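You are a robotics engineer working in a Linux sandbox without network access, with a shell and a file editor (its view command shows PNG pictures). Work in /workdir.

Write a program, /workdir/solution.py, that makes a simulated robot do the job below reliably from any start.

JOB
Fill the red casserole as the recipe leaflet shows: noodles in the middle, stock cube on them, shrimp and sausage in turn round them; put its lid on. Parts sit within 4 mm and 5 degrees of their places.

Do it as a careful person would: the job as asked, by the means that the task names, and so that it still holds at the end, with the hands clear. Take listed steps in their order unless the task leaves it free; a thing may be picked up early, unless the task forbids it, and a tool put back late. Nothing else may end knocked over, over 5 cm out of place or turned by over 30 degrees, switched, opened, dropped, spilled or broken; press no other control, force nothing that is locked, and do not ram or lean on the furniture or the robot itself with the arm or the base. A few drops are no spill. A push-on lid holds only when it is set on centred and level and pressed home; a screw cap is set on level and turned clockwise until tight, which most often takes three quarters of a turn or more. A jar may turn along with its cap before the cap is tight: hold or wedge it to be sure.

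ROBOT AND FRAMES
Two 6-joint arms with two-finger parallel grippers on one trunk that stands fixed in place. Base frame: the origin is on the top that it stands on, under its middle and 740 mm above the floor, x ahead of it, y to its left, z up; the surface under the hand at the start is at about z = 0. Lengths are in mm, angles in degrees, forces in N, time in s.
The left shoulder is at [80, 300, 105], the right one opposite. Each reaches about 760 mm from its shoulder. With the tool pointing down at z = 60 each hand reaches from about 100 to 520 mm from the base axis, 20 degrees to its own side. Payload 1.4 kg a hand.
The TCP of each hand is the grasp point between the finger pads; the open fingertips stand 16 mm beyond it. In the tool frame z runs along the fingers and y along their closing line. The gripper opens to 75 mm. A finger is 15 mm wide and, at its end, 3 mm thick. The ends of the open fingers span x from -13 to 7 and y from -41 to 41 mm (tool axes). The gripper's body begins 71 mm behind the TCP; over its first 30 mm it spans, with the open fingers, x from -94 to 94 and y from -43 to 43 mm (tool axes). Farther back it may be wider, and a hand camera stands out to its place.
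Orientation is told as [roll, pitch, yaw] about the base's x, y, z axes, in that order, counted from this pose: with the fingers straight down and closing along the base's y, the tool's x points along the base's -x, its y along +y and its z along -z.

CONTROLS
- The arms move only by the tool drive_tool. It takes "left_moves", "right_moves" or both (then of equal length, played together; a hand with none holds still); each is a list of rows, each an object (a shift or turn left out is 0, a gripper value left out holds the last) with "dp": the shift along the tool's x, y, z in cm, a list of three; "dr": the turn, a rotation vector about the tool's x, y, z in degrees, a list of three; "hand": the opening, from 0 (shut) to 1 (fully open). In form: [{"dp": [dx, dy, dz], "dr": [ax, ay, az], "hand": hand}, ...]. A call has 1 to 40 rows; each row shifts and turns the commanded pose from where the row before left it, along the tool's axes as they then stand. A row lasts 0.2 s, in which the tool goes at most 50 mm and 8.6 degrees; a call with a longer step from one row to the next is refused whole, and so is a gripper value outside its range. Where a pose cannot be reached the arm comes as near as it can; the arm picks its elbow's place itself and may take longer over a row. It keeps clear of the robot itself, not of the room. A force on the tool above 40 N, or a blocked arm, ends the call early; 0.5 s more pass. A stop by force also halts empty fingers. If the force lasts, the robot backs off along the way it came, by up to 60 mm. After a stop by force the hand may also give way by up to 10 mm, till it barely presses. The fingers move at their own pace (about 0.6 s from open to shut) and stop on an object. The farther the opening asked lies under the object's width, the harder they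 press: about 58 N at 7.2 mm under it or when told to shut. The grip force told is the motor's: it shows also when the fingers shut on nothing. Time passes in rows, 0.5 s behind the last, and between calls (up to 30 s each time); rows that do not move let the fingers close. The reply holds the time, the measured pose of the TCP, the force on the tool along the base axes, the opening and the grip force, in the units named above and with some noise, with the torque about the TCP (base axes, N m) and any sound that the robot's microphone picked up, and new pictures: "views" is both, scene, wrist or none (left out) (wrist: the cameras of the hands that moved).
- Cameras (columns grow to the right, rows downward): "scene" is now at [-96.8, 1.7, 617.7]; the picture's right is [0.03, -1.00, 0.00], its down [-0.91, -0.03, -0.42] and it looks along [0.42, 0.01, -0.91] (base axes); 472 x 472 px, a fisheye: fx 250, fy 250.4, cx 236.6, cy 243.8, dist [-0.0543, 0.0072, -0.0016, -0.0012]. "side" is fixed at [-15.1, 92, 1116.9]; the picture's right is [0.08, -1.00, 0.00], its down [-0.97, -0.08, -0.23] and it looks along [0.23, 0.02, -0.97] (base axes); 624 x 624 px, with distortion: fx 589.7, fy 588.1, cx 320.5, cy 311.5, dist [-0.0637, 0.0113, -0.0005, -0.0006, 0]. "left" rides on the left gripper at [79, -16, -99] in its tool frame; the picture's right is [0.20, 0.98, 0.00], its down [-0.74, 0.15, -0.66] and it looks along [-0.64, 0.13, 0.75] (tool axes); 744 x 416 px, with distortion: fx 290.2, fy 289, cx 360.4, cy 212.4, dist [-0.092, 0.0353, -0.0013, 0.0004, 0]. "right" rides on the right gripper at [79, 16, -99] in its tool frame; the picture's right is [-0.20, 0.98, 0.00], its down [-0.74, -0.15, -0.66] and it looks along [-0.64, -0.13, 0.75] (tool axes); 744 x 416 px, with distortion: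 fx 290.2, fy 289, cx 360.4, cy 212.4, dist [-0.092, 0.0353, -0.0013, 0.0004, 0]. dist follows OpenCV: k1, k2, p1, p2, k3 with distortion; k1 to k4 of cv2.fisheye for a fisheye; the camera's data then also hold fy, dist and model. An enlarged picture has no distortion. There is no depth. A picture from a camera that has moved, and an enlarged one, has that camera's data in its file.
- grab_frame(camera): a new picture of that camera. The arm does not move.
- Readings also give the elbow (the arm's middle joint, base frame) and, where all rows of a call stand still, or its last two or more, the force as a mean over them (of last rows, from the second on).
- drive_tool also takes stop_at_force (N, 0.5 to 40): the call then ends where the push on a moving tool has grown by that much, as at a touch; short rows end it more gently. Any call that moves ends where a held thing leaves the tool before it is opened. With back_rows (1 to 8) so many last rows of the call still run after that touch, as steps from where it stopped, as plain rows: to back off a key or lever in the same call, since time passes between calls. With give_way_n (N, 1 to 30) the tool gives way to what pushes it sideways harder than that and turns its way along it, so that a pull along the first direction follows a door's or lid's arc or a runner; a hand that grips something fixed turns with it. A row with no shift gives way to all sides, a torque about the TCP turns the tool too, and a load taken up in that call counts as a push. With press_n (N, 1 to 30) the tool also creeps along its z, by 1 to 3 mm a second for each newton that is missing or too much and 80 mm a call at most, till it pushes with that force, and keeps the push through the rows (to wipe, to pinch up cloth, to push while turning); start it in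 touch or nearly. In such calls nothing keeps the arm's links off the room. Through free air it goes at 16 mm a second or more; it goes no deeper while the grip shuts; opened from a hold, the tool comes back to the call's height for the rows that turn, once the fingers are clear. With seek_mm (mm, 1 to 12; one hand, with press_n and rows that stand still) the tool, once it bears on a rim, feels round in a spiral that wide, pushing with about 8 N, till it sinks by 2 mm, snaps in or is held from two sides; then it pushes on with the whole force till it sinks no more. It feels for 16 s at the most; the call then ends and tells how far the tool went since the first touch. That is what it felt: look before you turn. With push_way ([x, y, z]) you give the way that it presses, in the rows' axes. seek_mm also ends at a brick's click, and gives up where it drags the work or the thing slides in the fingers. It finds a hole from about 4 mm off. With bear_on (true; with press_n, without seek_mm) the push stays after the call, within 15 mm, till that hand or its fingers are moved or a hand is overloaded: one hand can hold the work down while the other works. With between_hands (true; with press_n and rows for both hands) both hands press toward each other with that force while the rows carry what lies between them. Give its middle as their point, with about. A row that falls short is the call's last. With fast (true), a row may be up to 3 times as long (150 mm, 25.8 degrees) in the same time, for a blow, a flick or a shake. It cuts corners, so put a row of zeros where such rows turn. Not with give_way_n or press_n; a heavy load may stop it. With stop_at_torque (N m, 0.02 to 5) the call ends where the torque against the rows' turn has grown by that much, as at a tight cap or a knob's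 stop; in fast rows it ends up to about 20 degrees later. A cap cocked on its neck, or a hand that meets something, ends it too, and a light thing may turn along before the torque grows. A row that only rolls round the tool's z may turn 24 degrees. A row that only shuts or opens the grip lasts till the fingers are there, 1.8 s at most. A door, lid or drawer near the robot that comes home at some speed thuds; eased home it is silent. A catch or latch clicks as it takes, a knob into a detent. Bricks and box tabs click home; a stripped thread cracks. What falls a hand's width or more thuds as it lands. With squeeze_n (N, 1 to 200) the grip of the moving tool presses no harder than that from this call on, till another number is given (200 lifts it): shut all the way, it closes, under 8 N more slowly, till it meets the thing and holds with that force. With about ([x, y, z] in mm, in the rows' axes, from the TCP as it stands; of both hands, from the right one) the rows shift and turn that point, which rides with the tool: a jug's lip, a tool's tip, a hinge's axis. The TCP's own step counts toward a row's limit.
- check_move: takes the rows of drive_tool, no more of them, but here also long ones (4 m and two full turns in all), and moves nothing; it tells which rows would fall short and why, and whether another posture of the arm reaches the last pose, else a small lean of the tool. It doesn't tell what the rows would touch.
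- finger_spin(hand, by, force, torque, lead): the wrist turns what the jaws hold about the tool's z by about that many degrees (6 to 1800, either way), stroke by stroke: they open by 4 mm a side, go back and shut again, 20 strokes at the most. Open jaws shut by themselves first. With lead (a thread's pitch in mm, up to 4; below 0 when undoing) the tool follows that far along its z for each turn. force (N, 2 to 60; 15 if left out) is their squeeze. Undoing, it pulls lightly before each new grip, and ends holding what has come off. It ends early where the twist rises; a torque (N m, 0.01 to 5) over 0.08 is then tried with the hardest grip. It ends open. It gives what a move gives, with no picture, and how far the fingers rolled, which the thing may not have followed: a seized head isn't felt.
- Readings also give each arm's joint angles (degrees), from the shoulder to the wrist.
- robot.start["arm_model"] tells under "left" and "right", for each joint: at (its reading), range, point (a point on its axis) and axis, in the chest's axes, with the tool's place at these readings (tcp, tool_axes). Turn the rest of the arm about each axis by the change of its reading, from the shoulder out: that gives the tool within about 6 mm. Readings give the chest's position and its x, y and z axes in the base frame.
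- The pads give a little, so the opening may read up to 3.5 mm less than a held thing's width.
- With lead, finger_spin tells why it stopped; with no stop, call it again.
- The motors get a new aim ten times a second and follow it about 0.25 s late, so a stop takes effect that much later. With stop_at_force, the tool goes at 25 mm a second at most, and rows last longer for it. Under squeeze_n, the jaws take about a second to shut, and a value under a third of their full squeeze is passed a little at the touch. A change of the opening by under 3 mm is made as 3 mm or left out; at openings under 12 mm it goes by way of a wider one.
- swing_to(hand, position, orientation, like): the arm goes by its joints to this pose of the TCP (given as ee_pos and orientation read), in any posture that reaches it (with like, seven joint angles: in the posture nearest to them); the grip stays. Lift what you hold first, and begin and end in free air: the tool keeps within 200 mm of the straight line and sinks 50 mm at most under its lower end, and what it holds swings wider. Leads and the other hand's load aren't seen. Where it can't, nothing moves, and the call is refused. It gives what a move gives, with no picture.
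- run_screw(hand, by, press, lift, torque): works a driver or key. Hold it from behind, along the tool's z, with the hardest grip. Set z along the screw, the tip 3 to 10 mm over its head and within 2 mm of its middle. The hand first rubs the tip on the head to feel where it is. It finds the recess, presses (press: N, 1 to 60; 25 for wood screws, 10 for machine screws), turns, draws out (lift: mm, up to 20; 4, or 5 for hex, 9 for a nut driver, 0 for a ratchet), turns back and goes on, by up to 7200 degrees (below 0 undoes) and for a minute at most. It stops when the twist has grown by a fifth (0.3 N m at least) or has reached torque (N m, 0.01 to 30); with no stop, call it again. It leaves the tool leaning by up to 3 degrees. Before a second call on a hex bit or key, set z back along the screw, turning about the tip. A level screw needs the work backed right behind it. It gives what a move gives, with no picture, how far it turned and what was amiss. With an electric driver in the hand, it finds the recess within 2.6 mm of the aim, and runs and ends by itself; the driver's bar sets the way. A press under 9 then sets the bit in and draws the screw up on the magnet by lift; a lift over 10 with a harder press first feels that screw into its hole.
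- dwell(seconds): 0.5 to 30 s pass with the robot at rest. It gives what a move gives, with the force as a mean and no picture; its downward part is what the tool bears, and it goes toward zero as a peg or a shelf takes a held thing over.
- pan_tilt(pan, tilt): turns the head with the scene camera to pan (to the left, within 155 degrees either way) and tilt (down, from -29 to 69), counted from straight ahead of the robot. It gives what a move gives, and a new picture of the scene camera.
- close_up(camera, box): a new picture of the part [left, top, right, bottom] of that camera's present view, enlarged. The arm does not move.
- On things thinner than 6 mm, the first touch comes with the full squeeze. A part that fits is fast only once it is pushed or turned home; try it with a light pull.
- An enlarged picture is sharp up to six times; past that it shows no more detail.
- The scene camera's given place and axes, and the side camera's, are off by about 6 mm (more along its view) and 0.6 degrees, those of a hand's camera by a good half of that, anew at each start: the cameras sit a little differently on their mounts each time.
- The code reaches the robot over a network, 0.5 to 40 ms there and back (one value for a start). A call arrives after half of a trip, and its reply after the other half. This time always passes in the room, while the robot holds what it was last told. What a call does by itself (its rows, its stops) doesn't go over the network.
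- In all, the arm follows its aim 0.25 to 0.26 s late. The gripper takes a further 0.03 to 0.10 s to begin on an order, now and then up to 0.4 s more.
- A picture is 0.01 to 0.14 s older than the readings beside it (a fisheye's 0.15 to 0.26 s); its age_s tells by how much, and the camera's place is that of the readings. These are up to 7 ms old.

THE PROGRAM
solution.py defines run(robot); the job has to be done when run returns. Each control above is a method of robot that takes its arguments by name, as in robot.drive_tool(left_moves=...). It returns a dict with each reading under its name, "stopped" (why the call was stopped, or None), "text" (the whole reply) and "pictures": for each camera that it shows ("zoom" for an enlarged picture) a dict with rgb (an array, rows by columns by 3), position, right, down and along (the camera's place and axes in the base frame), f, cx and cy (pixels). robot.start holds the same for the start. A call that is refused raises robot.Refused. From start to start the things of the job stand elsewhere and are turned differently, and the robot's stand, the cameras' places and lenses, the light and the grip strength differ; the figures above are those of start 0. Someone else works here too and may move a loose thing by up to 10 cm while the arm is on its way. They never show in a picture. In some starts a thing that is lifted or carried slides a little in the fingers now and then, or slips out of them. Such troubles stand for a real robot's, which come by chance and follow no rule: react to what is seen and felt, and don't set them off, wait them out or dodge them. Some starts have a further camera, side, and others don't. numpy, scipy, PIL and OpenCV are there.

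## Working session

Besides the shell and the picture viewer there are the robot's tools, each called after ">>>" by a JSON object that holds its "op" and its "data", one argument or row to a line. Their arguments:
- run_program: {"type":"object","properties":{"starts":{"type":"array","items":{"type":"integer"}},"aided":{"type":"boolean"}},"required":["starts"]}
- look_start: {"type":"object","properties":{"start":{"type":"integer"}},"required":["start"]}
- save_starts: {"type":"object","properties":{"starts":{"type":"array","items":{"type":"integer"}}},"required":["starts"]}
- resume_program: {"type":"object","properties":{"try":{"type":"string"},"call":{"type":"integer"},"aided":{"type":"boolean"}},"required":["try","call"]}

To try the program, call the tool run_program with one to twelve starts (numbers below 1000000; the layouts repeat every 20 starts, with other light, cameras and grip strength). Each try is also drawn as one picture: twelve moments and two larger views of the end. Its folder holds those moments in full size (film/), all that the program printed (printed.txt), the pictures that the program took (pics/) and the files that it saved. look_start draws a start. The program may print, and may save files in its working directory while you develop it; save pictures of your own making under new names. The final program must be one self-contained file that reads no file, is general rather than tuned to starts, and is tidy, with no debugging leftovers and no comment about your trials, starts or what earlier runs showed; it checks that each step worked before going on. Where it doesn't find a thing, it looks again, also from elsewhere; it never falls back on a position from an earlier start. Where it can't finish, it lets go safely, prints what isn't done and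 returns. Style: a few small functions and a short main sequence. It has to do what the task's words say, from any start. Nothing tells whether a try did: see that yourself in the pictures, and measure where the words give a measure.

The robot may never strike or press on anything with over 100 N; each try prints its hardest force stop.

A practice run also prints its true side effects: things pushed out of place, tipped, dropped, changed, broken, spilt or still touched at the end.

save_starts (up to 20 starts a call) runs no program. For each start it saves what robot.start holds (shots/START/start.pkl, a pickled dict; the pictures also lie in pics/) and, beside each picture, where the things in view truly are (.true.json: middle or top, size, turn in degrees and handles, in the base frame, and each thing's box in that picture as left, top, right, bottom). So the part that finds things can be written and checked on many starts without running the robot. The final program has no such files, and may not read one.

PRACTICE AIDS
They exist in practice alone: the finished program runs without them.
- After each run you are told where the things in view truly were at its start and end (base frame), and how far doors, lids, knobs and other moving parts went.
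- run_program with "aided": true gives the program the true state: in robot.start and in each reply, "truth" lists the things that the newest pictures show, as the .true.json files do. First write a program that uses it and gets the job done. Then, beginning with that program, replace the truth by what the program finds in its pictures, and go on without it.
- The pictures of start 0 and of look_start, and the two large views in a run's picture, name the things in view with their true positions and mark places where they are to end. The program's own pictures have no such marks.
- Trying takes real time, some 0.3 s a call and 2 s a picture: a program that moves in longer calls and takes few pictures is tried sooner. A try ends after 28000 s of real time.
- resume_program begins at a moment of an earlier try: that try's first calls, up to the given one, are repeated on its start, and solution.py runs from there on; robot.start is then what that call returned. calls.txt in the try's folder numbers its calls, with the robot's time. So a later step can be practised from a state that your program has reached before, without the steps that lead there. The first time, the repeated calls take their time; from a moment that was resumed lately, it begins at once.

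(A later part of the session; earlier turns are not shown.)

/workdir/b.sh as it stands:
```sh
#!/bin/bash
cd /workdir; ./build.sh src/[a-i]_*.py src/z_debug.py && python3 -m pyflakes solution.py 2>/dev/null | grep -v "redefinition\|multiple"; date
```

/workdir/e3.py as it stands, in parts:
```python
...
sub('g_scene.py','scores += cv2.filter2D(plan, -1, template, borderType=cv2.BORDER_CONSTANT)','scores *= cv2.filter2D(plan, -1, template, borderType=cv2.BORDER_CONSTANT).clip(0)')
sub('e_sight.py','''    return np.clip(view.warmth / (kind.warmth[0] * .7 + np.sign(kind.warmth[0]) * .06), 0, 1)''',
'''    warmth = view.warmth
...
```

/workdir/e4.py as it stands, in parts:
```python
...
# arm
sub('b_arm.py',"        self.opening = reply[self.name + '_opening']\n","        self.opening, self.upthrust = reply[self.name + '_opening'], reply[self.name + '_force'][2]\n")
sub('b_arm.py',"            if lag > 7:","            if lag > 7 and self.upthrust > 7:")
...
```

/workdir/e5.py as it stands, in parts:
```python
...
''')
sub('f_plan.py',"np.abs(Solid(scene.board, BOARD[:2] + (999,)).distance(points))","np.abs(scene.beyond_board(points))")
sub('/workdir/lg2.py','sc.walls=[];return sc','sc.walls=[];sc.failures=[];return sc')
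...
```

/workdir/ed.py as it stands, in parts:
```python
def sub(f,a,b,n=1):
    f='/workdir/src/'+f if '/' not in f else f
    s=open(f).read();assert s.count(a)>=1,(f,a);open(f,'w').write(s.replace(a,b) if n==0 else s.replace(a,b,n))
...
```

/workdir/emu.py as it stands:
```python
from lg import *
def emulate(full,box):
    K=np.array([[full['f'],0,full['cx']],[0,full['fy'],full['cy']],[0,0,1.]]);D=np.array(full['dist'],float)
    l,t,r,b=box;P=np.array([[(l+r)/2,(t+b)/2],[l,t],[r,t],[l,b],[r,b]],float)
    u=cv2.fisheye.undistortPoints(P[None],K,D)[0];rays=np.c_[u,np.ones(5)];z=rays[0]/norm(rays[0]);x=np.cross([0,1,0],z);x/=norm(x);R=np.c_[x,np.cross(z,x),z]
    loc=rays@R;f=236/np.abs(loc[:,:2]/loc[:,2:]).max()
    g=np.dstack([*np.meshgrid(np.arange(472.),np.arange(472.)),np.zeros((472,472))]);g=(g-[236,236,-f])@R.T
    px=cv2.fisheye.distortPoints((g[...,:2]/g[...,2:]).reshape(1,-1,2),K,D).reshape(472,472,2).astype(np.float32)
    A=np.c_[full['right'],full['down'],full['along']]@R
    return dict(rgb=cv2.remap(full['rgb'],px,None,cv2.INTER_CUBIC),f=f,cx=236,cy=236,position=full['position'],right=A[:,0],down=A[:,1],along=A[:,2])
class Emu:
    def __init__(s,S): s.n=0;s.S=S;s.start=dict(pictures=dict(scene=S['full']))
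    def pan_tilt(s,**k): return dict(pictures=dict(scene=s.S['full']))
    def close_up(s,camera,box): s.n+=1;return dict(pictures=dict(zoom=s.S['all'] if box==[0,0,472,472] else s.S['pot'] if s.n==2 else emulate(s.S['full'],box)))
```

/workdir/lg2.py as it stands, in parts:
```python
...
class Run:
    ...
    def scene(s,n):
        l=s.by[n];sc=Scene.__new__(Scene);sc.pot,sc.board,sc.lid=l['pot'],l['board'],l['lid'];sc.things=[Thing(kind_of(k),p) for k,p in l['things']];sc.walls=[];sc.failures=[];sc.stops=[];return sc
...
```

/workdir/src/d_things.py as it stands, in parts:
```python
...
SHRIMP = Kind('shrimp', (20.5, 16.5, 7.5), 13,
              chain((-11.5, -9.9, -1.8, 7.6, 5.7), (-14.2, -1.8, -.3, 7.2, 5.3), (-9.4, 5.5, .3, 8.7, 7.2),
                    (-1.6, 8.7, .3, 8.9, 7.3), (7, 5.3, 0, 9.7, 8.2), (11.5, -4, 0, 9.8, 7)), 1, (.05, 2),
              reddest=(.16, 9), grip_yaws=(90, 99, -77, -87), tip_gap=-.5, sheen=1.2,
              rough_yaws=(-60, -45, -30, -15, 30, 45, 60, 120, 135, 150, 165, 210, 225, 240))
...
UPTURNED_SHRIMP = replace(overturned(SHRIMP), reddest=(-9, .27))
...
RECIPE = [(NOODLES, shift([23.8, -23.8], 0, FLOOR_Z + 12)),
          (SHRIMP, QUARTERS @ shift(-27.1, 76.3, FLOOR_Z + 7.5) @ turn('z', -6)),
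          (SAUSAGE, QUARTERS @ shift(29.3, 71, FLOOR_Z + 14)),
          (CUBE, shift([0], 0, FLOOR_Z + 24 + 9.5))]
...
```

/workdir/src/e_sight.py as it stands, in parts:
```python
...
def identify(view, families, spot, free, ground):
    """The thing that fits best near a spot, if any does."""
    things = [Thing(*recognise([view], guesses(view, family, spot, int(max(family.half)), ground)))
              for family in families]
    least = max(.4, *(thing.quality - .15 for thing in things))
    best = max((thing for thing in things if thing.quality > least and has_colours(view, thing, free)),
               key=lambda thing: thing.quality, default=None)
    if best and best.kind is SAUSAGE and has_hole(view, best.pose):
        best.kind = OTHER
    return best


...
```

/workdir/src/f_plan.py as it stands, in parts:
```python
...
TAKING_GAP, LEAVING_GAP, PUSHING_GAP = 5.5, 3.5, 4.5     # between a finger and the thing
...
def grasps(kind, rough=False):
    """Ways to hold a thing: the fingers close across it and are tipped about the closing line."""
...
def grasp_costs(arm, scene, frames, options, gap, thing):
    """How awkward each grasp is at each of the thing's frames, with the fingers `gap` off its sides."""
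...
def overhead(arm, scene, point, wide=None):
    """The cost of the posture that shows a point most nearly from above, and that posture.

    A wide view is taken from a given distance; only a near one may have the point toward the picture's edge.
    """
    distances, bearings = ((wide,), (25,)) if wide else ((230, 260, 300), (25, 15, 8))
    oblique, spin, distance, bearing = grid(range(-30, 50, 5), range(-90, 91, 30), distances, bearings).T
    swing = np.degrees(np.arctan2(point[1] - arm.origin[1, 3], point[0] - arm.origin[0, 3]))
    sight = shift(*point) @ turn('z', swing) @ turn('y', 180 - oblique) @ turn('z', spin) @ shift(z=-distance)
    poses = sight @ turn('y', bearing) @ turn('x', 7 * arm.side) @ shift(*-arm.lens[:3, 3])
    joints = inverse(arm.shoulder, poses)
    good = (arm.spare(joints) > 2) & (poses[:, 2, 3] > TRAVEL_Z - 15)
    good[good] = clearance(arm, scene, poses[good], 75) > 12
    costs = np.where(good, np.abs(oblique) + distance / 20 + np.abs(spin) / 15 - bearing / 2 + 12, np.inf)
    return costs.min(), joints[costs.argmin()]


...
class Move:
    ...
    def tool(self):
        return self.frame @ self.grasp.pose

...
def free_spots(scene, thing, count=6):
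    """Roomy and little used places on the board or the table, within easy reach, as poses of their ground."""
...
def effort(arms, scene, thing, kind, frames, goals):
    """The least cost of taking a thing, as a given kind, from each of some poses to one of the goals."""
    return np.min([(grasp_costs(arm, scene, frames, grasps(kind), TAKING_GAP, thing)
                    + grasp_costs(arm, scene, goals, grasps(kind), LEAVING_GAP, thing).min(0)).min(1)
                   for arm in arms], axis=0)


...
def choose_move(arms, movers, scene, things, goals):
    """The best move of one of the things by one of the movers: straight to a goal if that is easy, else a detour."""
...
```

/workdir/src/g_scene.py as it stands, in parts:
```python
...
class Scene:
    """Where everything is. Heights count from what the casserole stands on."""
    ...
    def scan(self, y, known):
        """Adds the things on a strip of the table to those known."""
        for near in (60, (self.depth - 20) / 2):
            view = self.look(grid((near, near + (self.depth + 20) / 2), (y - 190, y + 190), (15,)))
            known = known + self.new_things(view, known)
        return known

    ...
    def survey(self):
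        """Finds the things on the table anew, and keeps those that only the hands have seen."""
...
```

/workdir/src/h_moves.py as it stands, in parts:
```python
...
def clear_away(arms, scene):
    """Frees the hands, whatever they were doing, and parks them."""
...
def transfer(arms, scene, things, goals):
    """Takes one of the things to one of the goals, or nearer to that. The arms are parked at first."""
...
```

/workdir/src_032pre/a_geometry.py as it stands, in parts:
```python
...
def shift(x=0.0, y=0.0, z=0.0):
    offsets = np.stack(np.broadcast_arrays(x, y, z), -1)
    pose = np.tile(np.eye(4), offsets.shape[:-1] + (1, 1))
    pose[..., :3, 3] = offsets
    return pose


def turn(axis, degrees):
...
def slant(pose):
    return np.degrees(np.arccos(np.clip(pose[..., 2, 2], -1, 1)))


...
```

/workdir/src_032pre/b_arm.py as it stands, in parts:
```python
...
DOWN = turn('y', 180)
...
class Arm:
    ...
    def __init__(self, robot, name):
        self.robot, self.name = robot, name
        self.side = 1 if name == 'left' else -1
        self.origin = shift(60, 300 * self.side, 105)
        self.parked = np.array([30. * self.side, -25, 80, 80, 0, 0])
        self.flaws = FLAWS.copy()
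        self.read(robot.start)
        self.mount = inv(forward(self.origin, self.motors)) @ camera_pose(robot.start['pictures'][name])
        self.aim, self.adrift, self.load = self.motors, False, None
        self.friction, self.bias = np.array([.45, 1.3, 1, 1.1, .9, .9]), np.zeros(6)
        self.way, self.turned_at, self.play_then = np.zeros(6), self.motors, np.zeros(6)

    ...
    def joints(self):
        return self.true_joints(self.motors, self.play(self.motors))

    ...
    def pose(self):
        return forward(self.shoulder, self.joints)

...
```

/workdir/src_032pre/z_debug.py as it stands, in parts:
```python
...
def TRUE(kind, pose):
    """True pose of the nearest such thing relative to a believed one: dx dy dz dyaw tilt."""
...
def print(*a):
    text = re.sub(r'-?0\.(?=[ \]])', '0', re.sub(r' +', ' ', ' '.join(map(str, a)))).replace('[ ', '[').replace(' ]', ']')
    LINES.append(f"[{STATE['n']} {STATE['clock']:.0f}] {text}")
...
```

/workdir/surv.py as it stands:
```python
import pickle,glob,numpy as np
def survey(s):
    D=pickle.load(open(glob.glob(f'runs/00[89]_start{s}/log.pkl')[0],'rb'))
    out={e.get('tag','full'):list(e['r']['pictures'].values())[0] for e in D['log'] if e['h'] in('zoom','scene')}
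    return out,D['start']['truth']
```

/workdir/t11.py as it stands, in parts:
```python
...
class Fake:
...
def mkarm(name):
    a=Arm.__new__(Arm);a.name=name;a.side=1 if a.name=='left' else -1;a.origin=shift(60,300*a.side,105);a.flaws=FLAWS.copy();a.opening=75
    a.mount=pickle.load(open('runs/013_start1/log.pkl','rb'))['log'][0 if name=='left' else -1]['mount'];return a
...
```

```bash
cd /workdir; cat src/i_*.py src/z_*.py; cat score.py
```

```text
# ---------------------------------------------------------------- the job

def open_step(scene, limits):
    """The first kind in the recipe that is not yet in place, the numbers of its open places and its spare things."""
    for kind, places in RECIPE:
        spare, numbers = [thing for thing in scene.things if thing.kind.family is kind], []
        for number, place in enumerate(scene.pot @ places):
            good = [thing for thing in spare if misfit(thing, place) < limits[kind, number]]
            if good:
                spare.remove(good[0])
                limits[kind, number] = max(limits[kind, number], .8)
            else:
                numbers.append(number)
        if numbers:
            return kind, numbers, spare
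    return None


def bring(arms, scene, things, places):
    """Moves one of the things to one of the places; a second noodle block is set down a finger's width off."""
    kind = things[0].kind.family
    if kind is NOODLES and any(other.kind is NOODLES and other not in things for other in scene.contents()):
        places = shift(*(places[:, :2, 3] - scene.pot[:2, 3]).T / 2) @ places
    return transfer(arms, scene, things, np.vstack(places[:, None] @ alike(kind)))


def fill_one(arms, scene, limits, kind, numbers, spare):
    """Fetches the next thing, or puts right one that lies wrongly; each such try asks a little less of it."""
    places = dict(zip(numbers, scene.pot @ dict(RECIPE)[kind][numbers]))
    strays = [thing for thing in spare if scene.inside(thing.middle)]
    if not strays:
        move = bring(arms, scene, spare or search(arms, scene, kind), np.array([*places.values()]))
        if scene.inside(move.goal[:3, 3]):
            inspect(arms, scene)
        return
    thing, number = min(product(strays, numbers), key=lambda pair: misfit(pair[0], places[pair[1]]))
    limits[kind, number] += .04
    try:
        if kind is NOODLES and misfit(thing, places[number]) < 5:
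            push_home(arms, scene)
        else:
            bring(arms, scene, [thing], places[number][None])
    except Trouble:
        limits[kind, number] += .08
        raise
    inspect(arms, scene)


def fill(arms, scene):
    limits = {(kind, number): .62 for kind, places in RECIPE for number in range(len(places))}
    troubles, unsure = 0, False
    for _ in range(80):
        try:
            clear_away(arms, scene)
            scene.survey()
            if unsure:
                inspect(arms, scene, unsure)
                clear_away(arms, scene)
            unsure, step = False, open_step(scene, limits)
            print(' '.join(f'{t.kind.name[:2]}{scene.astray(t):.2f}' for t in scene.contents()))  # DEBUG
            if not step:
                return
            fill_one(arms, scene, limits, *step)
        except Trouble as trouble:
            print('Looking again:', trouble)
            troubles, unsure = troubles + 1, True
            if troubles > 24:
                raise
    raise Trouble('the parts did not all come to their places')


def not_in_place(scene):
    """The names of the parts that were last measured outside what the job allows, or are missing."""
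    return [kind.name for kind, places in RECIPE for place in scene.pot @ places
            if not any(thing.kind is kind and misfit(thing, place) <= 1 for thing in scene.contents())]


def knob_on_casserole(scene, seat):
    """The lid's knob as it is seen from where the filling was measured, or None if it is not over the casserole."""
    arm, distance, correction = scene.vantage
    view = look_down(arm, scene, scene.pot[:3, 3], 125, distance)
    view.pose = correction @ view.pose
    knob = Thing(*recognise([view], guesses(view, KNOB, seat[:3, 3], 60, scene.ground)))
    view = arm.look(around(knob.middle, 28))
    view.pose = correction @ view.pose
    return knob if refit(view, knob, 4) else None


def put_lid_on(arms, scene):
    for attempt in range(8):
        try:
            clear_away(arms, scene)
            seat = scene.pot @ shift(z=SEAT_Z + KNOB_Z)
            knob = knob_on_casserole(scene, seat) if attempt else None
            print(' lid', knob and ((knob.pose - seat)[:3, 3], knob.quality))  # DEBUG
            if knob and norm((knob.pose - seat)[:2, 3]) < 2 + .15 * attempt:
                return
            clear_away(arms, scene)
            if not knob:
                scene.survey()
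                knob, seat = Thing(KNOB, scene.lid @ shift(z=KNOB_Z)), scene.pot @ shift(z=SEAT_Z + KNOB_Z)
            scene.things = [thing for thing in scene.things if thing.kind is not KNOB]
            transfer(arms, scene, [knob], seat @ shift(z=-1.5) @ alike(KNOB))
        except Trouble as trouble:
            print('Looking again:', trouble)
    raise Trouble('the lid is not seated')


def calibrated(arms, scene):
    """The arms that could be calibrated, each in a time in which the casserole stood still."""
    ready = []
    for arm, _ in product(arms, range(3)):
        if arm not in ready:
            try:
                calibrate(arm, scene)
                ready.append(arm)
            except Trouble as trouble:
                print('Looking again:', trouble)
            clear_away(arms, scene)
            if scene.follow_casserole() and arm in ready:
                ready.remove(arm)
            if arm not in ready:
                arm.flaws = FLAWS.copy()
    if not ready:
        raise Trouble('no arm could be calibrated')
    return ready


def run(robot):
    arms, scene = [Arm(robot, 'left'), Arm(robot, 'right')], None
    try:
        for arm in arms:
            arm.follow([arm.parked * [0, 1, 1, 1, 1, 1], arm.parked])
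        scene = Scene(robot)
        ready = calibrated(arms, scene)
        fill(ready, scene)
        put_lid_on(ready, scene)
        print('The casserole is filled and its lid is on.')
    except (Trouble, robot.Refused) as trouble:
        print(f'Not done, and the lid is not on: {trouble}.')
    if scene:
        clear_away(arms, scene)
        if not_in_place(scene):
            print('Not done, since these are not in their places:', ', '.join(not_in_place(scene)))


# ---------------------------------------------------------------- DEBUG harness
import builtins, pickle, sys, time, traceback
np.set_printoptions(precision=1, suppress=True, linewidth=200)
CALLS, NOTES, LOG, LINES = [], [], [], []
STATE = dict(n=0, clock=0, scene=None, truth=None, now=None, pot=None)
NAMES = {'shrimp': 'boiled shrimp', 'sausage': 'smoked sausage chunk', 'noodle block': 'half noodle block', 'stock cube': 'stock cube', 'lid': 'casserole lid'}
def TRUE(kind, pose):
    """True pose of the nearest such thing relative to a believed one: dx dy dz dyaw tilt."""
    found = [t for t in STATE['now'] or [] if t['name'] == NAMES.get(kind.name)]
    if not found or STATE['pot'] is None: return '-'
    pot = shift(*STATE['pot']['centre'][:2]) @ turn('z', STATE['pot']['yaw'])
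    mine = STATE['scene'].pot
    frame = mine @ inv(min(pot @ turn('z', [0, 180]), key=lambda p: difference(p, mine)[1]))
    poses = [(frame @ shift(*t['centre']) @ turn('z', t['yaw']) @ shift(z=23 * (kind is KNOB)), t['tilt']) for t in found]
    true, tilt = min(poses, key=lambda p: norm((p[0] - pose)[:3, 3]))
    period = 360 / kind.turns
    yaw = 0 if kind.turns > 4 else (heading(true) - heading(pose) + period / 2) % period - period / 2
    return '<%.1f %.1f %.1f %.0f t%d>' % (*(true - pose)[:3, 3], yaw, tilt)
def NOTE(tag, **more):
    NOTES.append(dict(n=STATE['n'], tag=tag, **more))
def print(*a):
    text = re.sub(r'-?0\.(?=[ \]])', '0', re.sub(r' +', ' ', ' '.join(map(str, a)))).replace('[ ', '[').replace(' ]', ']')
    LINES.append(f"[{STATE['n']} {STATE['clock']:.0f}] {text}")
class Spy:
    def __init__(s, robot): s.r = robot; s.start = robot.start; s.Refused = robot.Refused
    def __getattr__(s, name):
        def f(**k):
            STATE['n'] += 1
            r = getattr(s.r, name)(**k)
            STATE['clock'] = r.get('clock', STATE['clock'])
            if name == 'close_up': STATE['truth'] = r.get('truth')
            if r.get('truth') is not None: STATE['now'] = r['truth']
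            for t in r.get('truth') or []:
                if t['name'] == 'red casserole': STATE['pot'] = t
            CALLS.append((STATE['n'], name, STATE['clock'], r.get('truth'), {x: r.get(x) for x in ('left_opening', 'right_opening', 'left_force', 'right_force', 'left_joint angles', 'right_joint angles')}))
            return r
        return f
def _log(view, **more):
    sc = STATE['scene']; names = [f.name for f in traceback.extract_stack()[-6:-2]]
    kd = lambda k: (k.name, bool(k.upright))
    LOG.append(dict(n=STATE['n'], by=names, pose=view.pose, focal=view.focal, centre=view.centre, truth=STATE['truth'], pot=getattr(sc, 'pot', None),
                    board=getattr(sc, 'board', None), lid=getattr(sc, 'lid', None), things=[(kd(t.kind), t.pose) for t in sc.things], **more))
    return view
_look, _slook, _run = Arm.look, Scene.look, run
def look(self, points=None):
    v = _look(self, points)
    return _log(v, arm=self.name, tool=self.pose, opening=self.opening, at=None if points is None else points.mean(0), motors=self.motors, flaws=self.flaws.copy(), mount=self.mount,
                load=self.load and ((self.load.thing.kind.name, bool(self.load.thing.kind.upright)), self.load.hold))
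def slook(self, points=None):
    STATE['scene'] = self
    return _log(_slook(self, points), arm=None)
Arm.look, Scene.look = look, slook
def run(robot):
    try:
        _run(Spy(robot))
    except Exception:
        builtins.print(traceback.format_exc()[-700:])
        print(traceback.format_exc())
    open('dbg.txt', 'w').write('\n'.join(LINES) + '\n')
    builtins.print('cpu', round(time.process_time()), 'again', sum('Looking again' in l for l in LINES), [l for l in LINES if 'done' in l or 'filled' in l][-1:])
    pickle.dump(LOG, open('log.pkl', 'wb')); pickle.dump((CALLS, NOTES), open('calls.pkl', 'wb'))
import sys
from lg import *
def score(T,tag):
    pot=[t for t in T if t['name']=='red casserole'][0];P=shift(*pot['centre'][:2])@turn('z',pot['yaw']);out=[];worst=0
    for kind,places in RECIPE:
        for place in P@places:
            c=[t for t in T if KN.get(t['name']) is kind]
            if not c: out.append(kind.name[:2]+'?');continue
            t=min(c,key=lambda t:norm(t['centre'][:2]-place[:2,3]));d=norm(t['centre'][:2]-place[:2,3])
            per=360/kind.turns;y=0 if kind is SAUSAGE else (t['yaw']-heading(place)+per/2)%per-per/2
            bad='!' if d>4 or abs(y)>5 or t['tilt']>5 or abs(t['centre'][2]-place[2,3])>3 else ''
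            out.append(f"{kind.name[:2]}{d:.1f}"+(f"/{y:.0f}" if kind is not SAUSAGE else '')+bad)
    for t in T:
        if t['name']=='casserole lid': out.append(f"lid{norm(np.subtract(t['centre'],pot['centre'])[:2]):.1f} z{t['centre'][2]:.0f} t{t['tilt']}")
    print(tag,' '.join(out))
if __name__=='__main__':
  for r in sys.argv[1:]:
    C,_=pickle.load(open(f'{r}/calls.pkl','rb'));last={}
    for c in C:
        if c[3]:
            names={t['name'] for t in c[3]}
            for nm in names:
                ts=[t for t in c[3] if t['name']==nm]
                if nm not in last or len(ts)>=len(last[nm]): last[nm]=ts
    for T in last.values():
        for t in T: t['centre']=np.array(t['centre'])
    score([t for T in last.values() for t in T],r.split('/')[-1])
```

```bash
cd /workdir; ./b.sh; ls runs | tail -14; ls runs/032_start119 | head; ls shots | head -50; head -c 3000 runs/032_start119/dbg.txt; cat t71.py lg2.py
```

```text
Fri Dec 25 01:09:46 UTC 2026
031_start79
031_start99
032_start119
032_start61
032_start80
032_start84
032_start87
032_start88
032_start89
032_start91
032_start95
032_start96
032_start97
032_start98
calls.pkl
calls.txt
dbg.txt
film
film.png
log.pkl
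pics
printed.txt
solution.py
0
1
10
11
12
13
14
15
16
17
18
19
2
3
4
5
6
7
8
9
[26 38] cal left 9 [0.2 0.8] [[20.7, 5.6, -4.1, -0.1, -0.3, -0.0], [-2.0, -0.9, -1.0, 0.3, -0.1, 0.0], [-0.3, -0.2, -0.1, 6.0, -1.1, -2.2]]
[49 81] cal right 10 [0.1 0.4] [[-5.5, -2.6, -0.6, -0.1, -1.2, 0.0], [0.8, -2.2, -8.8, -0.0, -0.1, -0.1], [0.1, 0.7, -0.6, -0.5, -0.7, 5.1]]
[57 89] 
[58 89]  move noodle block [278. -49. 21.] left 4 -> [267. 131. 17.] 0.0
[60 97]  size noodle block [2.4 0.7 -0.2] 0.51
[68 109]  meas noo tilt 0.0 q 0.49 <-1.8 0.4 -0.0 -0 t0>
[68 109]  hover [-0.9 1.2 0.3 0 0 0.6] cost 9 tool 12.0
[74 115]  grip 43.2 of 46.0 left [0.8 0.2 -0.2 0 0.7 0] <-1.8 0.4 -0.0 -0 t0> <0.2 0.4 -0.0 -0 t0>
[77 122]  held [-2.4 1.5 -2. -1.2 1.1 -0.9] 0.68 43.0 <-0.1 0.9 0.1 0 t0>
[77 122]  ring [-0.2 -0.4 0.3 0 -0.2 -0.3] 40
[87 134]  down [0.6 0.4 0.1 0 -0.2 0.2] error [0 0 0] <2.0 -0.2 1.0 0 t1> <2.0 -0.2 0.0 0 t0>
[90 139]  ring [0.4 -0.1 1.3 0.1 -0.1 0.2] 100
[92 142]  ring [1.6 -0.2 1.2 0 -0.2 0.2] 79
[92 142]  insp
[104 146] 
[105 146]  move noodle block [555. -138. 12.] right 10 -> [267. 131. 17.] 0.0
[107 154]  size noodle block [5.4 -1.2 -0.1] 0.82
[116 169]  meas noo tilt 0.0 q 0.77 <-1.5 0.4 1.2 0 t0>
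[116 169]  hover [-0.5 0.4 -1.2 0 0 0.2] cost 12 tool 20.0
[123 177]  grip 43.0 of 46.0 left [-3. -0.3 -2.2 -0.2 -0.8 0.1] <-1.5 0.4 1.2 0 t0> <-1.5 1.4 1.2 0 t0>
[126 189]  held [-0.3 3.8 -1.5 0.4 0 0.9] 0.69 43.0 <-0.9 2.0 1.7 -0 t4>
[126 189]  ring [0.4 0.3 0.3 0 0 0] 55
[131 195]  LACK [1.8 2. -20.1 -0.1] 3.0
[131 195] Looking again: the right hand does not get down
[151 221]  ring [0.8 -0.7 0.8 0.1 -0.1 0.2] 99
[151 221]  insp
[152 226] 
[153 226]  move noodle block [283. -59. 21.] left 5 -> [267. 179. 17.] 0.0
[155 231]  size noodle block [3.2 0.9 -0.1] 0.71
[166 246]  meas noo tilt 0.0 q 0.73 <-3.1 0.8 0.0 -1 t0>
[166 246]  hover [-1.7 0.2 0.1 0 0 -0.2] cost 6 tool 12.0
[172 252]  grip 43.4 of 46.0 left [0.1 -0.5 1.9 0.5 0.4 0] <-3.1 0.8 0.0 -1 t0> <-1.1 -1.2 0.0 -1 t0>
[175 260]  held [-0.4 3.8 -2.8 -0.3 -1.3 -2.8] 0.79 43.2 <2.4 0.3 0.3 -1 t1>
[175 260]  ring [0.1 -0.8 0.4 0 -0.2 0.7] 43
[181 270]  down [-0.5 -0.4 -0.2 -0.6 0.6 -0.2] error [0 0 0] <3.0 1.2 0.0 -1 t1> <3.0 2.2 0.0 -1 t0>
[184 274]  ring [0.5 0 1. 0.1 -0.1 0.2] 102
[186 277]  ring [1.6 0 1.2 0 -0.2 0.2] 81
[186 277]  insp
[198 281] 
[230 359] Looking again: no noodle block is to be seen
[244 374]  ring [0.7 -0.5 0.7 0.1 -0.1 0.2] 110
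[244 374]  insp
[245 378] 
[276 454] Looking again: no noodle block is to be seen
[290 469]  ring [0.7 -0.5 0.7 0.1 -0.1 0.2] 110
[290 469]  insp
[291 473] 
[322 550] Looking again: no noodle block is to be seen
[336 565]  ring [0.8 -0.5 0.5 0.1 -0.1 0.2] 101
[336 565]  insp
[337 569] 
[368 649] Looking again: no noodle block is to be seen
[382 663]  ring [0.9 -0.2 0.8 0.1 -0.1 0.2] 100
[382 663]  insp
[383 667] 
[401 714]  move noodle block [375. -246. 12.] right 26 -> [285. -64. 21.] 0.0
[403 722]  size noodle block [-1.8 -2.6 0] 0.06
[403 722] Looking again: the noodle block is not where it was
[417 738]  ring [0.7 -0.4 0.8 0import sys
from lg2 import *
R=Run(sys.argv[1])
ims=[]
for n in map(int,sys.argv[4:]):
    v=R.view(n);ims.append((str(n),v.rgb))
sheet(ims,int(sys.argv[2]),int(sys.argv[3]),int(int(sys.argv[3])*.7))
from lg import *
KN['casserole lid']=KNOB
def kind_of(kd):
    k={k.name:k for k in (NOODLES,SHRIMP,SAUSAGE,CUBE,KNOB,PEPPER)}.get(kd[0],OTHER)
    return POSTURES[k][1] if kd[1] else k
class Run:
    def __init__(s,name):
        s.dir=f'/workdir/runs/{name}';s.log=pickle.load(open(s.dir+'/log.pkl','rb'));s.by={l['n']:l for l in s.log}
        for l,f in zip(s.log,sorted(glob.glob(s.dir+'/pics/*_zoom.png'),key=lambda f:int(f.split('/')[-1].split('_')[0]))): l['file']=f
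        s.pot0=[l['pot'] for l in s.log if l['pot'] is not None][0]
        T=[t for l in s.log for t in (l['truth'] or []) if t['name']=='red casserole']
        if T: P=shift(*T[0]['centre'][:2])@turn('z',T[0]['yaw']);P=min(P@turn('z',[0,180]),key=lambda p:difference(p,s.pot0)[1]);s.T=shift(*(s.pot0-P)[:3,3])   # truth -> program frame (shift only)
        if T: s.Tr=s.pot0@inv(P)
    def view(s,n):
        l=s.by[n];rgb=cv2.imread(l['file'])[...,::-1]
        st=cv2.imread(f"{s.dir}/pics/000_{l.get('arm') or 'scene'}.png")[...,::-1];st=st[st.min(2)>40]
        return View(dict(neutral=np.median(np.log(st+12.)@WARM),rgb=rgb,f=l['focal'],cx=l['centre'][0],cy=l['centre'][1]),l['pose'],[apply(l['tool'],f) for f in fingers(l['opening'])] if l.get('arm') else [])
    def truth(s,n,rot=True):
        return [(KN[t['name']],(s.Tr if rot else s.T)@shift(*t['centre'])@turn('z',t['yaw']),t['tilt']) for t in s.by[n]['truth'] if t['name'] in KN]
    def scene(s,n):
        l=s.by[n];sc=Scene.__new__(Scene);sc.pot,sc.board,sc.lid=l['pot'],l['board'],l['lid'];sc.things=[Thing(kind_of(k),p) for k,p in l['things']];sc.walls=[];sc.failures=[];sc.stops=[];return sc
def rebuild(R):
    sc=Scene.__new__(Scene);l=R.log[3];sc.pot=R.pot0;wide=R.view(R.log[2]['n']);sc.things=[]
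    sc.find_board_and_lid(wide);sc.walls,sc.depth=find_leaflets(wide,sc.pot,sc.board);return sc,wide
```

```bash
cd /workdir; python3 - <<'E'
import cv2,glob,numpy as np
rows=[]
for d in sorted(glob.glob('runs/0[23]*_start*'))+sorted(glob.glob('shots/*')):
    r=[]
    for c in ('left','right','scene'):
        f=glob.glob(f'{d}/pics/*000_{c}.png') or glob.glob(f'{d}/pics/*{c}.png')
        if not f: r.append(None);continue
        im=cv2.imread(sorted(f)[0]);r.append((int(np.median(im)),round(float((im.min(2)>245).mean()),2), round(float((im.max(2)>250).mean()),2)))
    rows.append((d,r))
rows.sort(key=lambda x:-max(y[0] for y in x[1] if y))
seen=set()
for d,r in rows:
    k=d.split('start')[-1]
    if k in seen: continue
    seen.add(k);print(d,r)
    if len(seen)>14:break
print(len(rows))
rows.sort(key=lambda x:min(y[0] for y in x[1] if y))
for d,r in rows[:6]:print(d,r)
E
python3 t71.py 032_start119 2 600 60 90 92 151
```

```text
runs/032_start119 [(253, 0.49, 0.64), (122, 0.0, 0.02), (162, 0.02, 0.03)]
runs/029_start51 [(137, 0.06, 0.07), (110, 0.0, 0.0), (214, 0.25, 0.32)]
runs/031_start61 [(177, 0.1, 0.23), (106, 0.0, 0.0), (168, 0.02, 0.03)]
shots/16 [(108, 0.0, 0.0), (122, 0.0, 0.0), (177, 0.05, 0.07)]
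runs/029_start50 [(175, 0.06, 0.11), (117, 0.01, 0.01), (162, 0.02, 0.11)]
runs/030_start66 [(118, 0.0, 0.0), (124, 0.01, 0.01), (169, 0.03, 0.04)]
runs/030_start79 [(127, 0.0, 0.0), (123, 0.02, 0.02), (168, 0.05, 0.06)]
runs/028_start40 [(167, 0.04, 0.11), (125, 0.0, 0.0), (162, 0.02, 0.03)]
runs/029_start41 [(152, 0.03, 0.04), (129, 0.05, 0.09), (167, 0.02, 0.02)]
runs/030_start56 [(127, 0.01, 0.03), (118, 0.0, 0.0), (167, 0.0, 0.02)]
runs/031_start77 [(133, 0.04, 0.05), (112, 0.0, 0.04), (167, 0.03, 0.04)]
runs/022_start10 [(166, 0.04, 0.19), (129, 0.04, 0.05), (152, 0.0, 0.04)]
runs/029_start54 [(166, 0.09, 0.23), (126, 0.0, 0.01), (154, 0.01, 0.01)]
runs/029_start57 [(142, 0.04, 0.08), (103, 0.0, 0.0), (166, 0.01, 0.02)]
shots/10 [(166, 0.04, 0.19), (129, 0.04, 0.05), (152, 0.0, 0.04)]
99
runs/029_start44 [(86, 0.0, 0.0), (124, 0.05, 0.08), (145, 0.01, 0.01)]
runs/032_start98 [(124, 0.03, 0.04), (94, 0.0, 0.0), (145, 0.0, 0.01)]
runs/031_start72 [(141, 0.0, 0.0), (95, 0.0, 0.0), (133, 0.0, 0.01)]
runs/031_start64 [(124, 0.02, 0.05), (100, 0.0, 0.0), (145, 0.0, 0.02)]
runs/031_start78 [(117, 0.0, 0.0), (101, 0.0, 0.0), (157, 0.01, 0.03)]
runs/032_start87 [(122, 0.0, 0.0), (101, 0.01, 0.02), (149, 0.01, 0.01)]
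```

View /workdir/v/a.png

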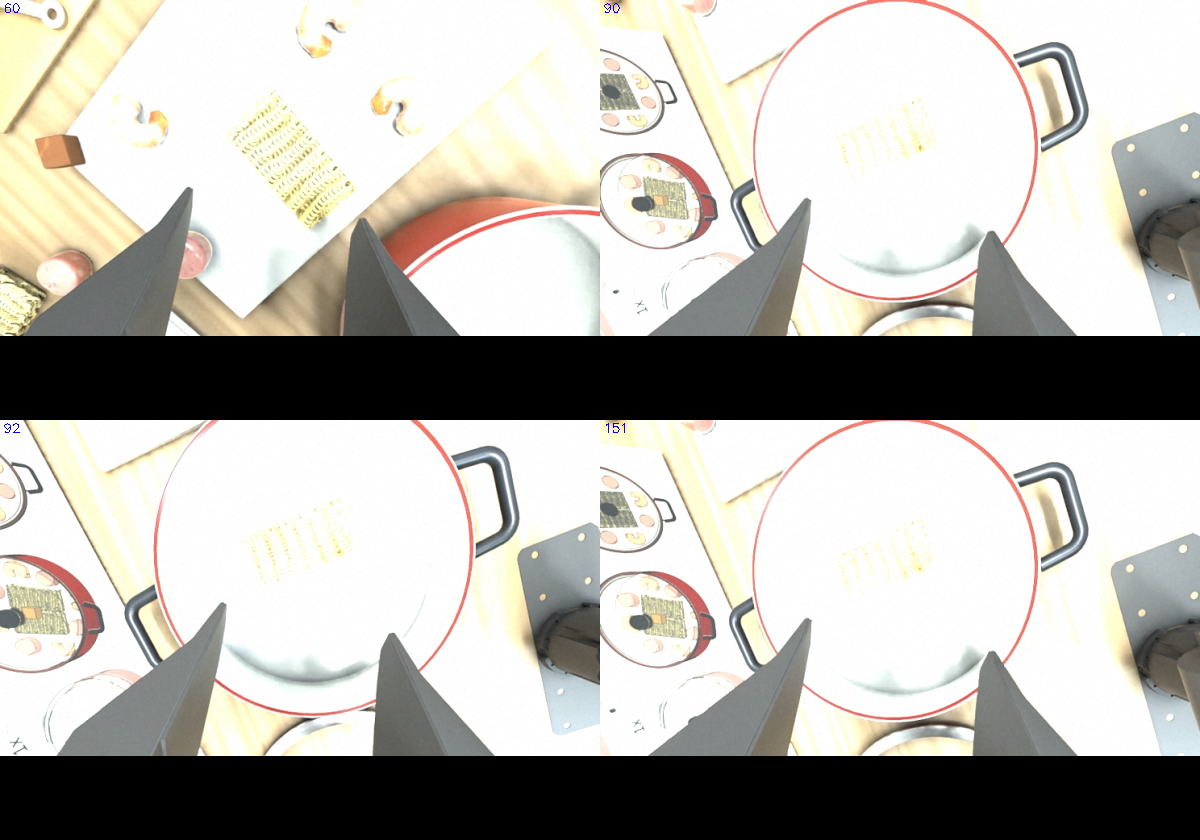

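```bash
cd /workdir; python3 - <<'E'
from ed import *
sub('b_arm.py',"""        self.aim, self.adrift, self.load = self.motors, False, None
""","""        self.glare = 30 * (np.median(robot.start['pictures'][name]['rgb']) > 215)     # a cost, if it is overexposed
        self.aim, self.adrift, self.load = self.motors, False, None
""")
sub('f_plan.py',"    return costs.min(), joints[costs.argmin()]","    return costs.min() + 8 * arm.glare, joints[costs.argmin()]")
sub('f_plan.py',"""    return np.min([(grasp_costs(arm, scene, frames, grasps(kind), TAKING_GAP, thing)
                    + grasp_costs(arm, scene, goals, grasps(kind), LEAVING_GAP, thing).min(0)).min(1)
                   for arm in arms], axis=0)""","""    return np.min([(grasp_costs(arm, scene, frames, grasps(kind), TAKING_GAP, thing) + arm.glare
                    + grasp_costs(arm, scene, goals, grasps(kind), LEAVING_GAP, thing).min(0)).min(1)
                   for arm in arms], axis=0)""")
sub('e_sight.py',"""    least = max(.4, *(thing.quality - .15 for thing in things))
""","""    things = [thing for thing in things if thing.kind is not UPTURNED_SHRIMP or thing.quality > .7]
    least = max([.4] + [thing.quality - .15 for thing in things])
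""")
E
cat t11.py; cat ed.py; cat lg.py | head -30
```

```text
# offline planning on the surveyed scenes
from emu import *
from surv import survey
class Fake:
    def __init__(s,S): s.S=S;s.start=dict(pictures=dict(scene=S['full']));s.seq=['all','pot','all','near','far']
    def pan_tilt(s,**k): return dict(pictures=dict(scene=s.S['full']))
    def close_up(s,**k): return dict(pictures=dict(zoom=s.S[s.seq.pop(0)]))
Arm.allowed=lambda *a:True
def mkarm(name):
    a=Arm.__new__(Arm);a.name=name;a.side=1 if a.name=='left' else -1;a.origin=shift(60,300*a.side,105);a.flaws=FLAWS.copy();a.opening=75
    a.mount=pickle.load(open('runs/013_start1/log.pkl','rb'))['log'][0 if name=='left' else -1]['mount'];return a
if __name__=='__main__':
  arms=[mkarm(n) for n in('left','right')]
  for s in map(int,sys.argv[1:]):
    S,T=survey(s);sc=Scene(Emu(S));F=Fake(S);F.seq=['near','far'];sc.robot=F;sc.things=sc.scan(0,[]);out=[];t0=time.time()
    for t in sc.things:   # true postures
        m=min(T,key=lambda x:norm(x['centre'][:2]-t.middle[:2]))
        if t.kind.upright and m['tilt']<50: t.kind=t.kind.upright;t.pose=shift(*t.middle[:2],m['centre'][2])@turn('z',m['yaw'])
    limits={(k,n):.6 for k,p in RECIPE for n in range(len(p))}
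    for i in range(22):
        step=open_step(sc,limits)
        if not step: break
        kind,numbers,spare=step;places=sc.pot@dict(RECIPE)[kind][numbers];real=places
        if kind is NOODLES and len(numbers)==1: places=shift(*(places[:,:3,3]-sc.pot[:3,3]).T*[[.5],[.5],[0]])@places
        try: m=choose_move(arms,arms,sc,spare,np.vstack(places[:,None]@alike(kind)))
        except Trouble as e: out.append(f'FAIL {[x.middle.round() for x in spare]}');break
        ins=sc.inside(m.goal[:3,3]);out.append(f"{kind.name[:2]}{m.arm.name[0].upper()}{m.cost:.0f}"+('' if ins else f'>{slant(m.goal):.0f}'))
        m.thing.pose=m.goal
        if not ins: sc.stops.append(m.goal)
        if kind is NOODLES and ins and len(numbers)==1: m.thing.pose=real[0]
        if slant(m.goal)>40: m.thing.kind=kind;p=m.goal[:3,3];m.thing.pose=shift(*p[:2],sc.ground(p,kind)+kind.half[2])
    k=Thing(KNOB,sc.lid@shift(z=KNOB_Z))
    try: m=choose_move(arms,arms,sc,[k],sc.pot@shift(z=SEAT_Z+KNOB_Z)@alike(KNOB));out.append(f'lid{m.arm.name[0]}{m.cost:.0f}')
    except Trouble: out.append('LIDFAIL')
    print(s,' '.join(out),'t%.0f'%(time.time()-t0),flush=True)
def sub(f,a,b,n=1):
    f='/workdir/src/'+f if '/' not in f else f
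    s=open(f).read();assert s.count(a)>=1,(f,a);open(f,'w').write(s.replace(a,b) if n==0 else s.replace(a,b,n))
def between(f,a,b,new):
    f='/workdir/src/'+f if '/' not in f else f
    s=open(f).read();i=s.index(a);j=s.index(b,i) if b else len(s);open(f,'w').write(s[:i]+new+s[j:])
import pickle,sys,time,glob
for f in('a_geometry','b_arm','c_casserole','d_things','e_sight','f_plan','g_scene','h_moves','i_main'): exec(compile(open(f'/workdir/src/{f}.py').read(),f'src/{f}.py','exec'))
np.set_printoptions(precision=1,suppress=True,linewidth=170)
KN={'boiled shrimp':SHRIMP,'smoked sausage chunk':SAUSAGE,'half noodle block':NOODLES,'stock cube':CUBE}
KK={k.name:k for k in KN.values()}
def load(*runs):
    out=[]
    for r in runs:
        for i,l in enumerate(pickle.load(open(f'/workdir/runs/{r}/log.pkl','rb'))['log']):
            l['id']=f"{r[:3]}.{r.split('start')[1]}:{i}";d=l['v']
            l['view']=View(dict(rgb=d['rgb'],f=d['focal'],cx=d['centre'][0],cy=d['centre'][1]),d['pose'],[apply(l['tool'],f) for f in fingers(l['opening'])] if l.get('tool') is not None else [])
            if l.get('kind'):
                T=[t for t in l['truth'] if t['name'] in KN and KN[t['name']].name==l['kind']]
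                if T:
                    t=min(T,key=lambda t:norm(t['centre']-l['at']));l['P']=shift(*t['centre'])@turn('z',t['yaw']);l['tilt']=t['tilt']
            out.append(l)
    return out
def sheet(ims,cols,w,h,name='v/a.png'):
    rows=[]
    for r in range(0,len(ims),cols):
        row=[]
        for n,im in ims[r:r+cols]:
            im=np.nan_to_num(im).clip(0,255).astype(np.uint8)
            if im.ndim==2: im=np.dstack([im]*3)
            k=min(w/im.shape[1],h/im.shape[0]);t=np.zeros((h,w,3),np.uint8);m=cv2.resize(im,None,fx=k,fy=k,interpolation=cv2.INTER_AREA)[:h,:w];t[:m.shape[0],:m.shape[1]]=m
            cv2.putText(t,n,(3,12),0,.42,(0,0,255),1);row.append(t)
        while len(row)<cols: row.append(np.zeros((h,w,3),np.uint8))
        rows.append(np.hstack(row))
    cv2.imwrite(name,np.vstack(rows)[...,::-1])
def draw(v,kind,P,pad=None,im=None,marks=True):
```

```bash
cd /workdir; sed -i "s/a.flaws=FLAWS.copy();a.opening=75/a.flaws=FLAWS.copy();a.opening=75;a.glare=0/" t11.py
cat > t90.py <<'E'
# offline: flip planning of an upturned shrimp; glare planning
from t11 import *
arms=[mkarm(n) for n in('left','right')]
rng=np.random.default_rng(0)
for s in map(int,sys.argv[1:]):
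    S,T=survey(s);sc=Scene(Emu(S));F=Fake(S);F.seq=['near','far'];sc.robot=F;sc.things=sc.scan(0,[]);out=[];t0=time.time()
    goals=sc.pot@dict(RECIPE)[SHRIMP]
    out.append('look %s'%[round(overhead(a,sc,sc.pot[:3,3],d)[0]) if overhead(a,sc,sc.pot[:3,3],d)[0]<1e9 else None for a in arms for d in (330,290)])
    for t in [t for t in sc.things if t.kind is SHRIMP][:2]:
        keep=t.pose;t.kind=UPTURNED_SHRIMP;t.pose=shift(*t.middle)@turn('z',rng.uniform(0,360));sc.stops=[];o=[]
        for i in range(4):
            try: m=choose_move(arms,arms,sc,[t],goals)
            except Trouble as e: o.append('FAIL');break
            o.append(f"{m.arm.name[0]}{m.cost:.0f}>{slant(m.goal):.0f}(take {slant(m.tool@DOWN):.0f} leave {slant(m.goal@m.grasp.pose@DOWN):.0f} z{m.goal[2,3]:.0f})");sc.stops.append(m.goal);t.pose=m.goal
            if slant(m.goal)>40: break
        out.append(' '.join(o));t.kind=SHRIMP;t.pose=keep
    print(s,' | '.join(out),'t%.0f'%(time.time()-t0),flush=True)
E
(python3 t90.py 20 21 22 23 24 > o1.txt 2>&1 &) ; python3 t90.py 39 26 27 28 29 > o2.txt 2>&1; sleep 5; cat o1.txt o2.txt
```

```text
20 look [56, 20, 37, 30] | r67>108(take 47 leave 61 z64) | r74>108(take 47 leave 61 z64) t10
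21 look [37, 20, 32, 25] | r67>108(take 47 leave 61 z64) | r74>108(take 47 leave 62 z64) t10
22 look [32, 20, 42, 35] | r72>108(take 47 leave 61 z55) | l79>108(take 47 leave 61 z55) t11
23 look [32, 20, 32, 25] | r108>108(take 47 leave 61 z64) | r147>0(take 20 leave 20 z8) r71>108(take 47 leave 61 z64) t12
24 look [32, 25, 37, 30] | r124>0(take 28 leave 28 z8) l80>108(take 47 leave 61 z55) | l75>108(take 47 leave 61 z55) t18
39 look [42, 20, 37, 30] | r68>108(take 47 leave 62 z64) | l64>108(take 47 leave 61 z64) t12
26 look [37, 30, 32, 25] | r81>108(take 47 leave 61 z55) | r123>0(take 0 leave 0 z8) l80>108(take 47 leave 61 z55) t14
27 look [32, 25, 37, 35] | r140>0(take 28 leave 28 z8) l73>108(take 47 leave 61 z55) | r66>108(take 47 leave 62 z64) t16
28 look [56, 20, 37, 30] | r65>108(take 47 leave 61 z64) | r116>0(take 0 leave 0 z16) r74>108(take 47 leave 61 z64) t19
29 look [32, 20, 47, 45] | l71>108(take 47 leave 61 z55) | r68>108(take 47 leave 62 z64) t13
```

```bash
cd /workdir; cat > src/y_flip.py <<'E'


_fill = fill
def fill(arms, scene):
    done = 0
    for _ in range(4 * (not any(arm.glare for arm in arms))):
        try:
            clear_away(arms, scene); scene.survey()
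            shrimps = [t for t in scene.things if t.kind is SHRIMP]
            spots = free_spots(scene, shrimps[0])
            goals = np.vstack([np.vstack(spots[:, None] @ turn('z', np.arange(0, 360, 30)) @ shift(z=55) @ turn('x', a)) for a in (108, -108)])
            m = transfer(arms, scene, shrimps, goals)
            done += slant(m.goal) > 90
            print('FLIPPED', done)
            if done == 2: break
        except Trouble as trouble:
            print('flip test:', trouble)
    scene.stops, scene.failures = [], []
    clear_away(arms, scene); scene.survey()
    print('SEEN', *[f'{t.kind.name[:2]}{"U" * bool(t.kind.upright)}{t.quality:.1f}{TRUE(t.kind, t.pose)}' for t in scene.things if t.kind.family is SHRIMP])
    _fill(arms, scene)
E
./build.sh src/[a-i]_*.py src/y_flip.py src/z_debug.py
```

```text
(no output)
```

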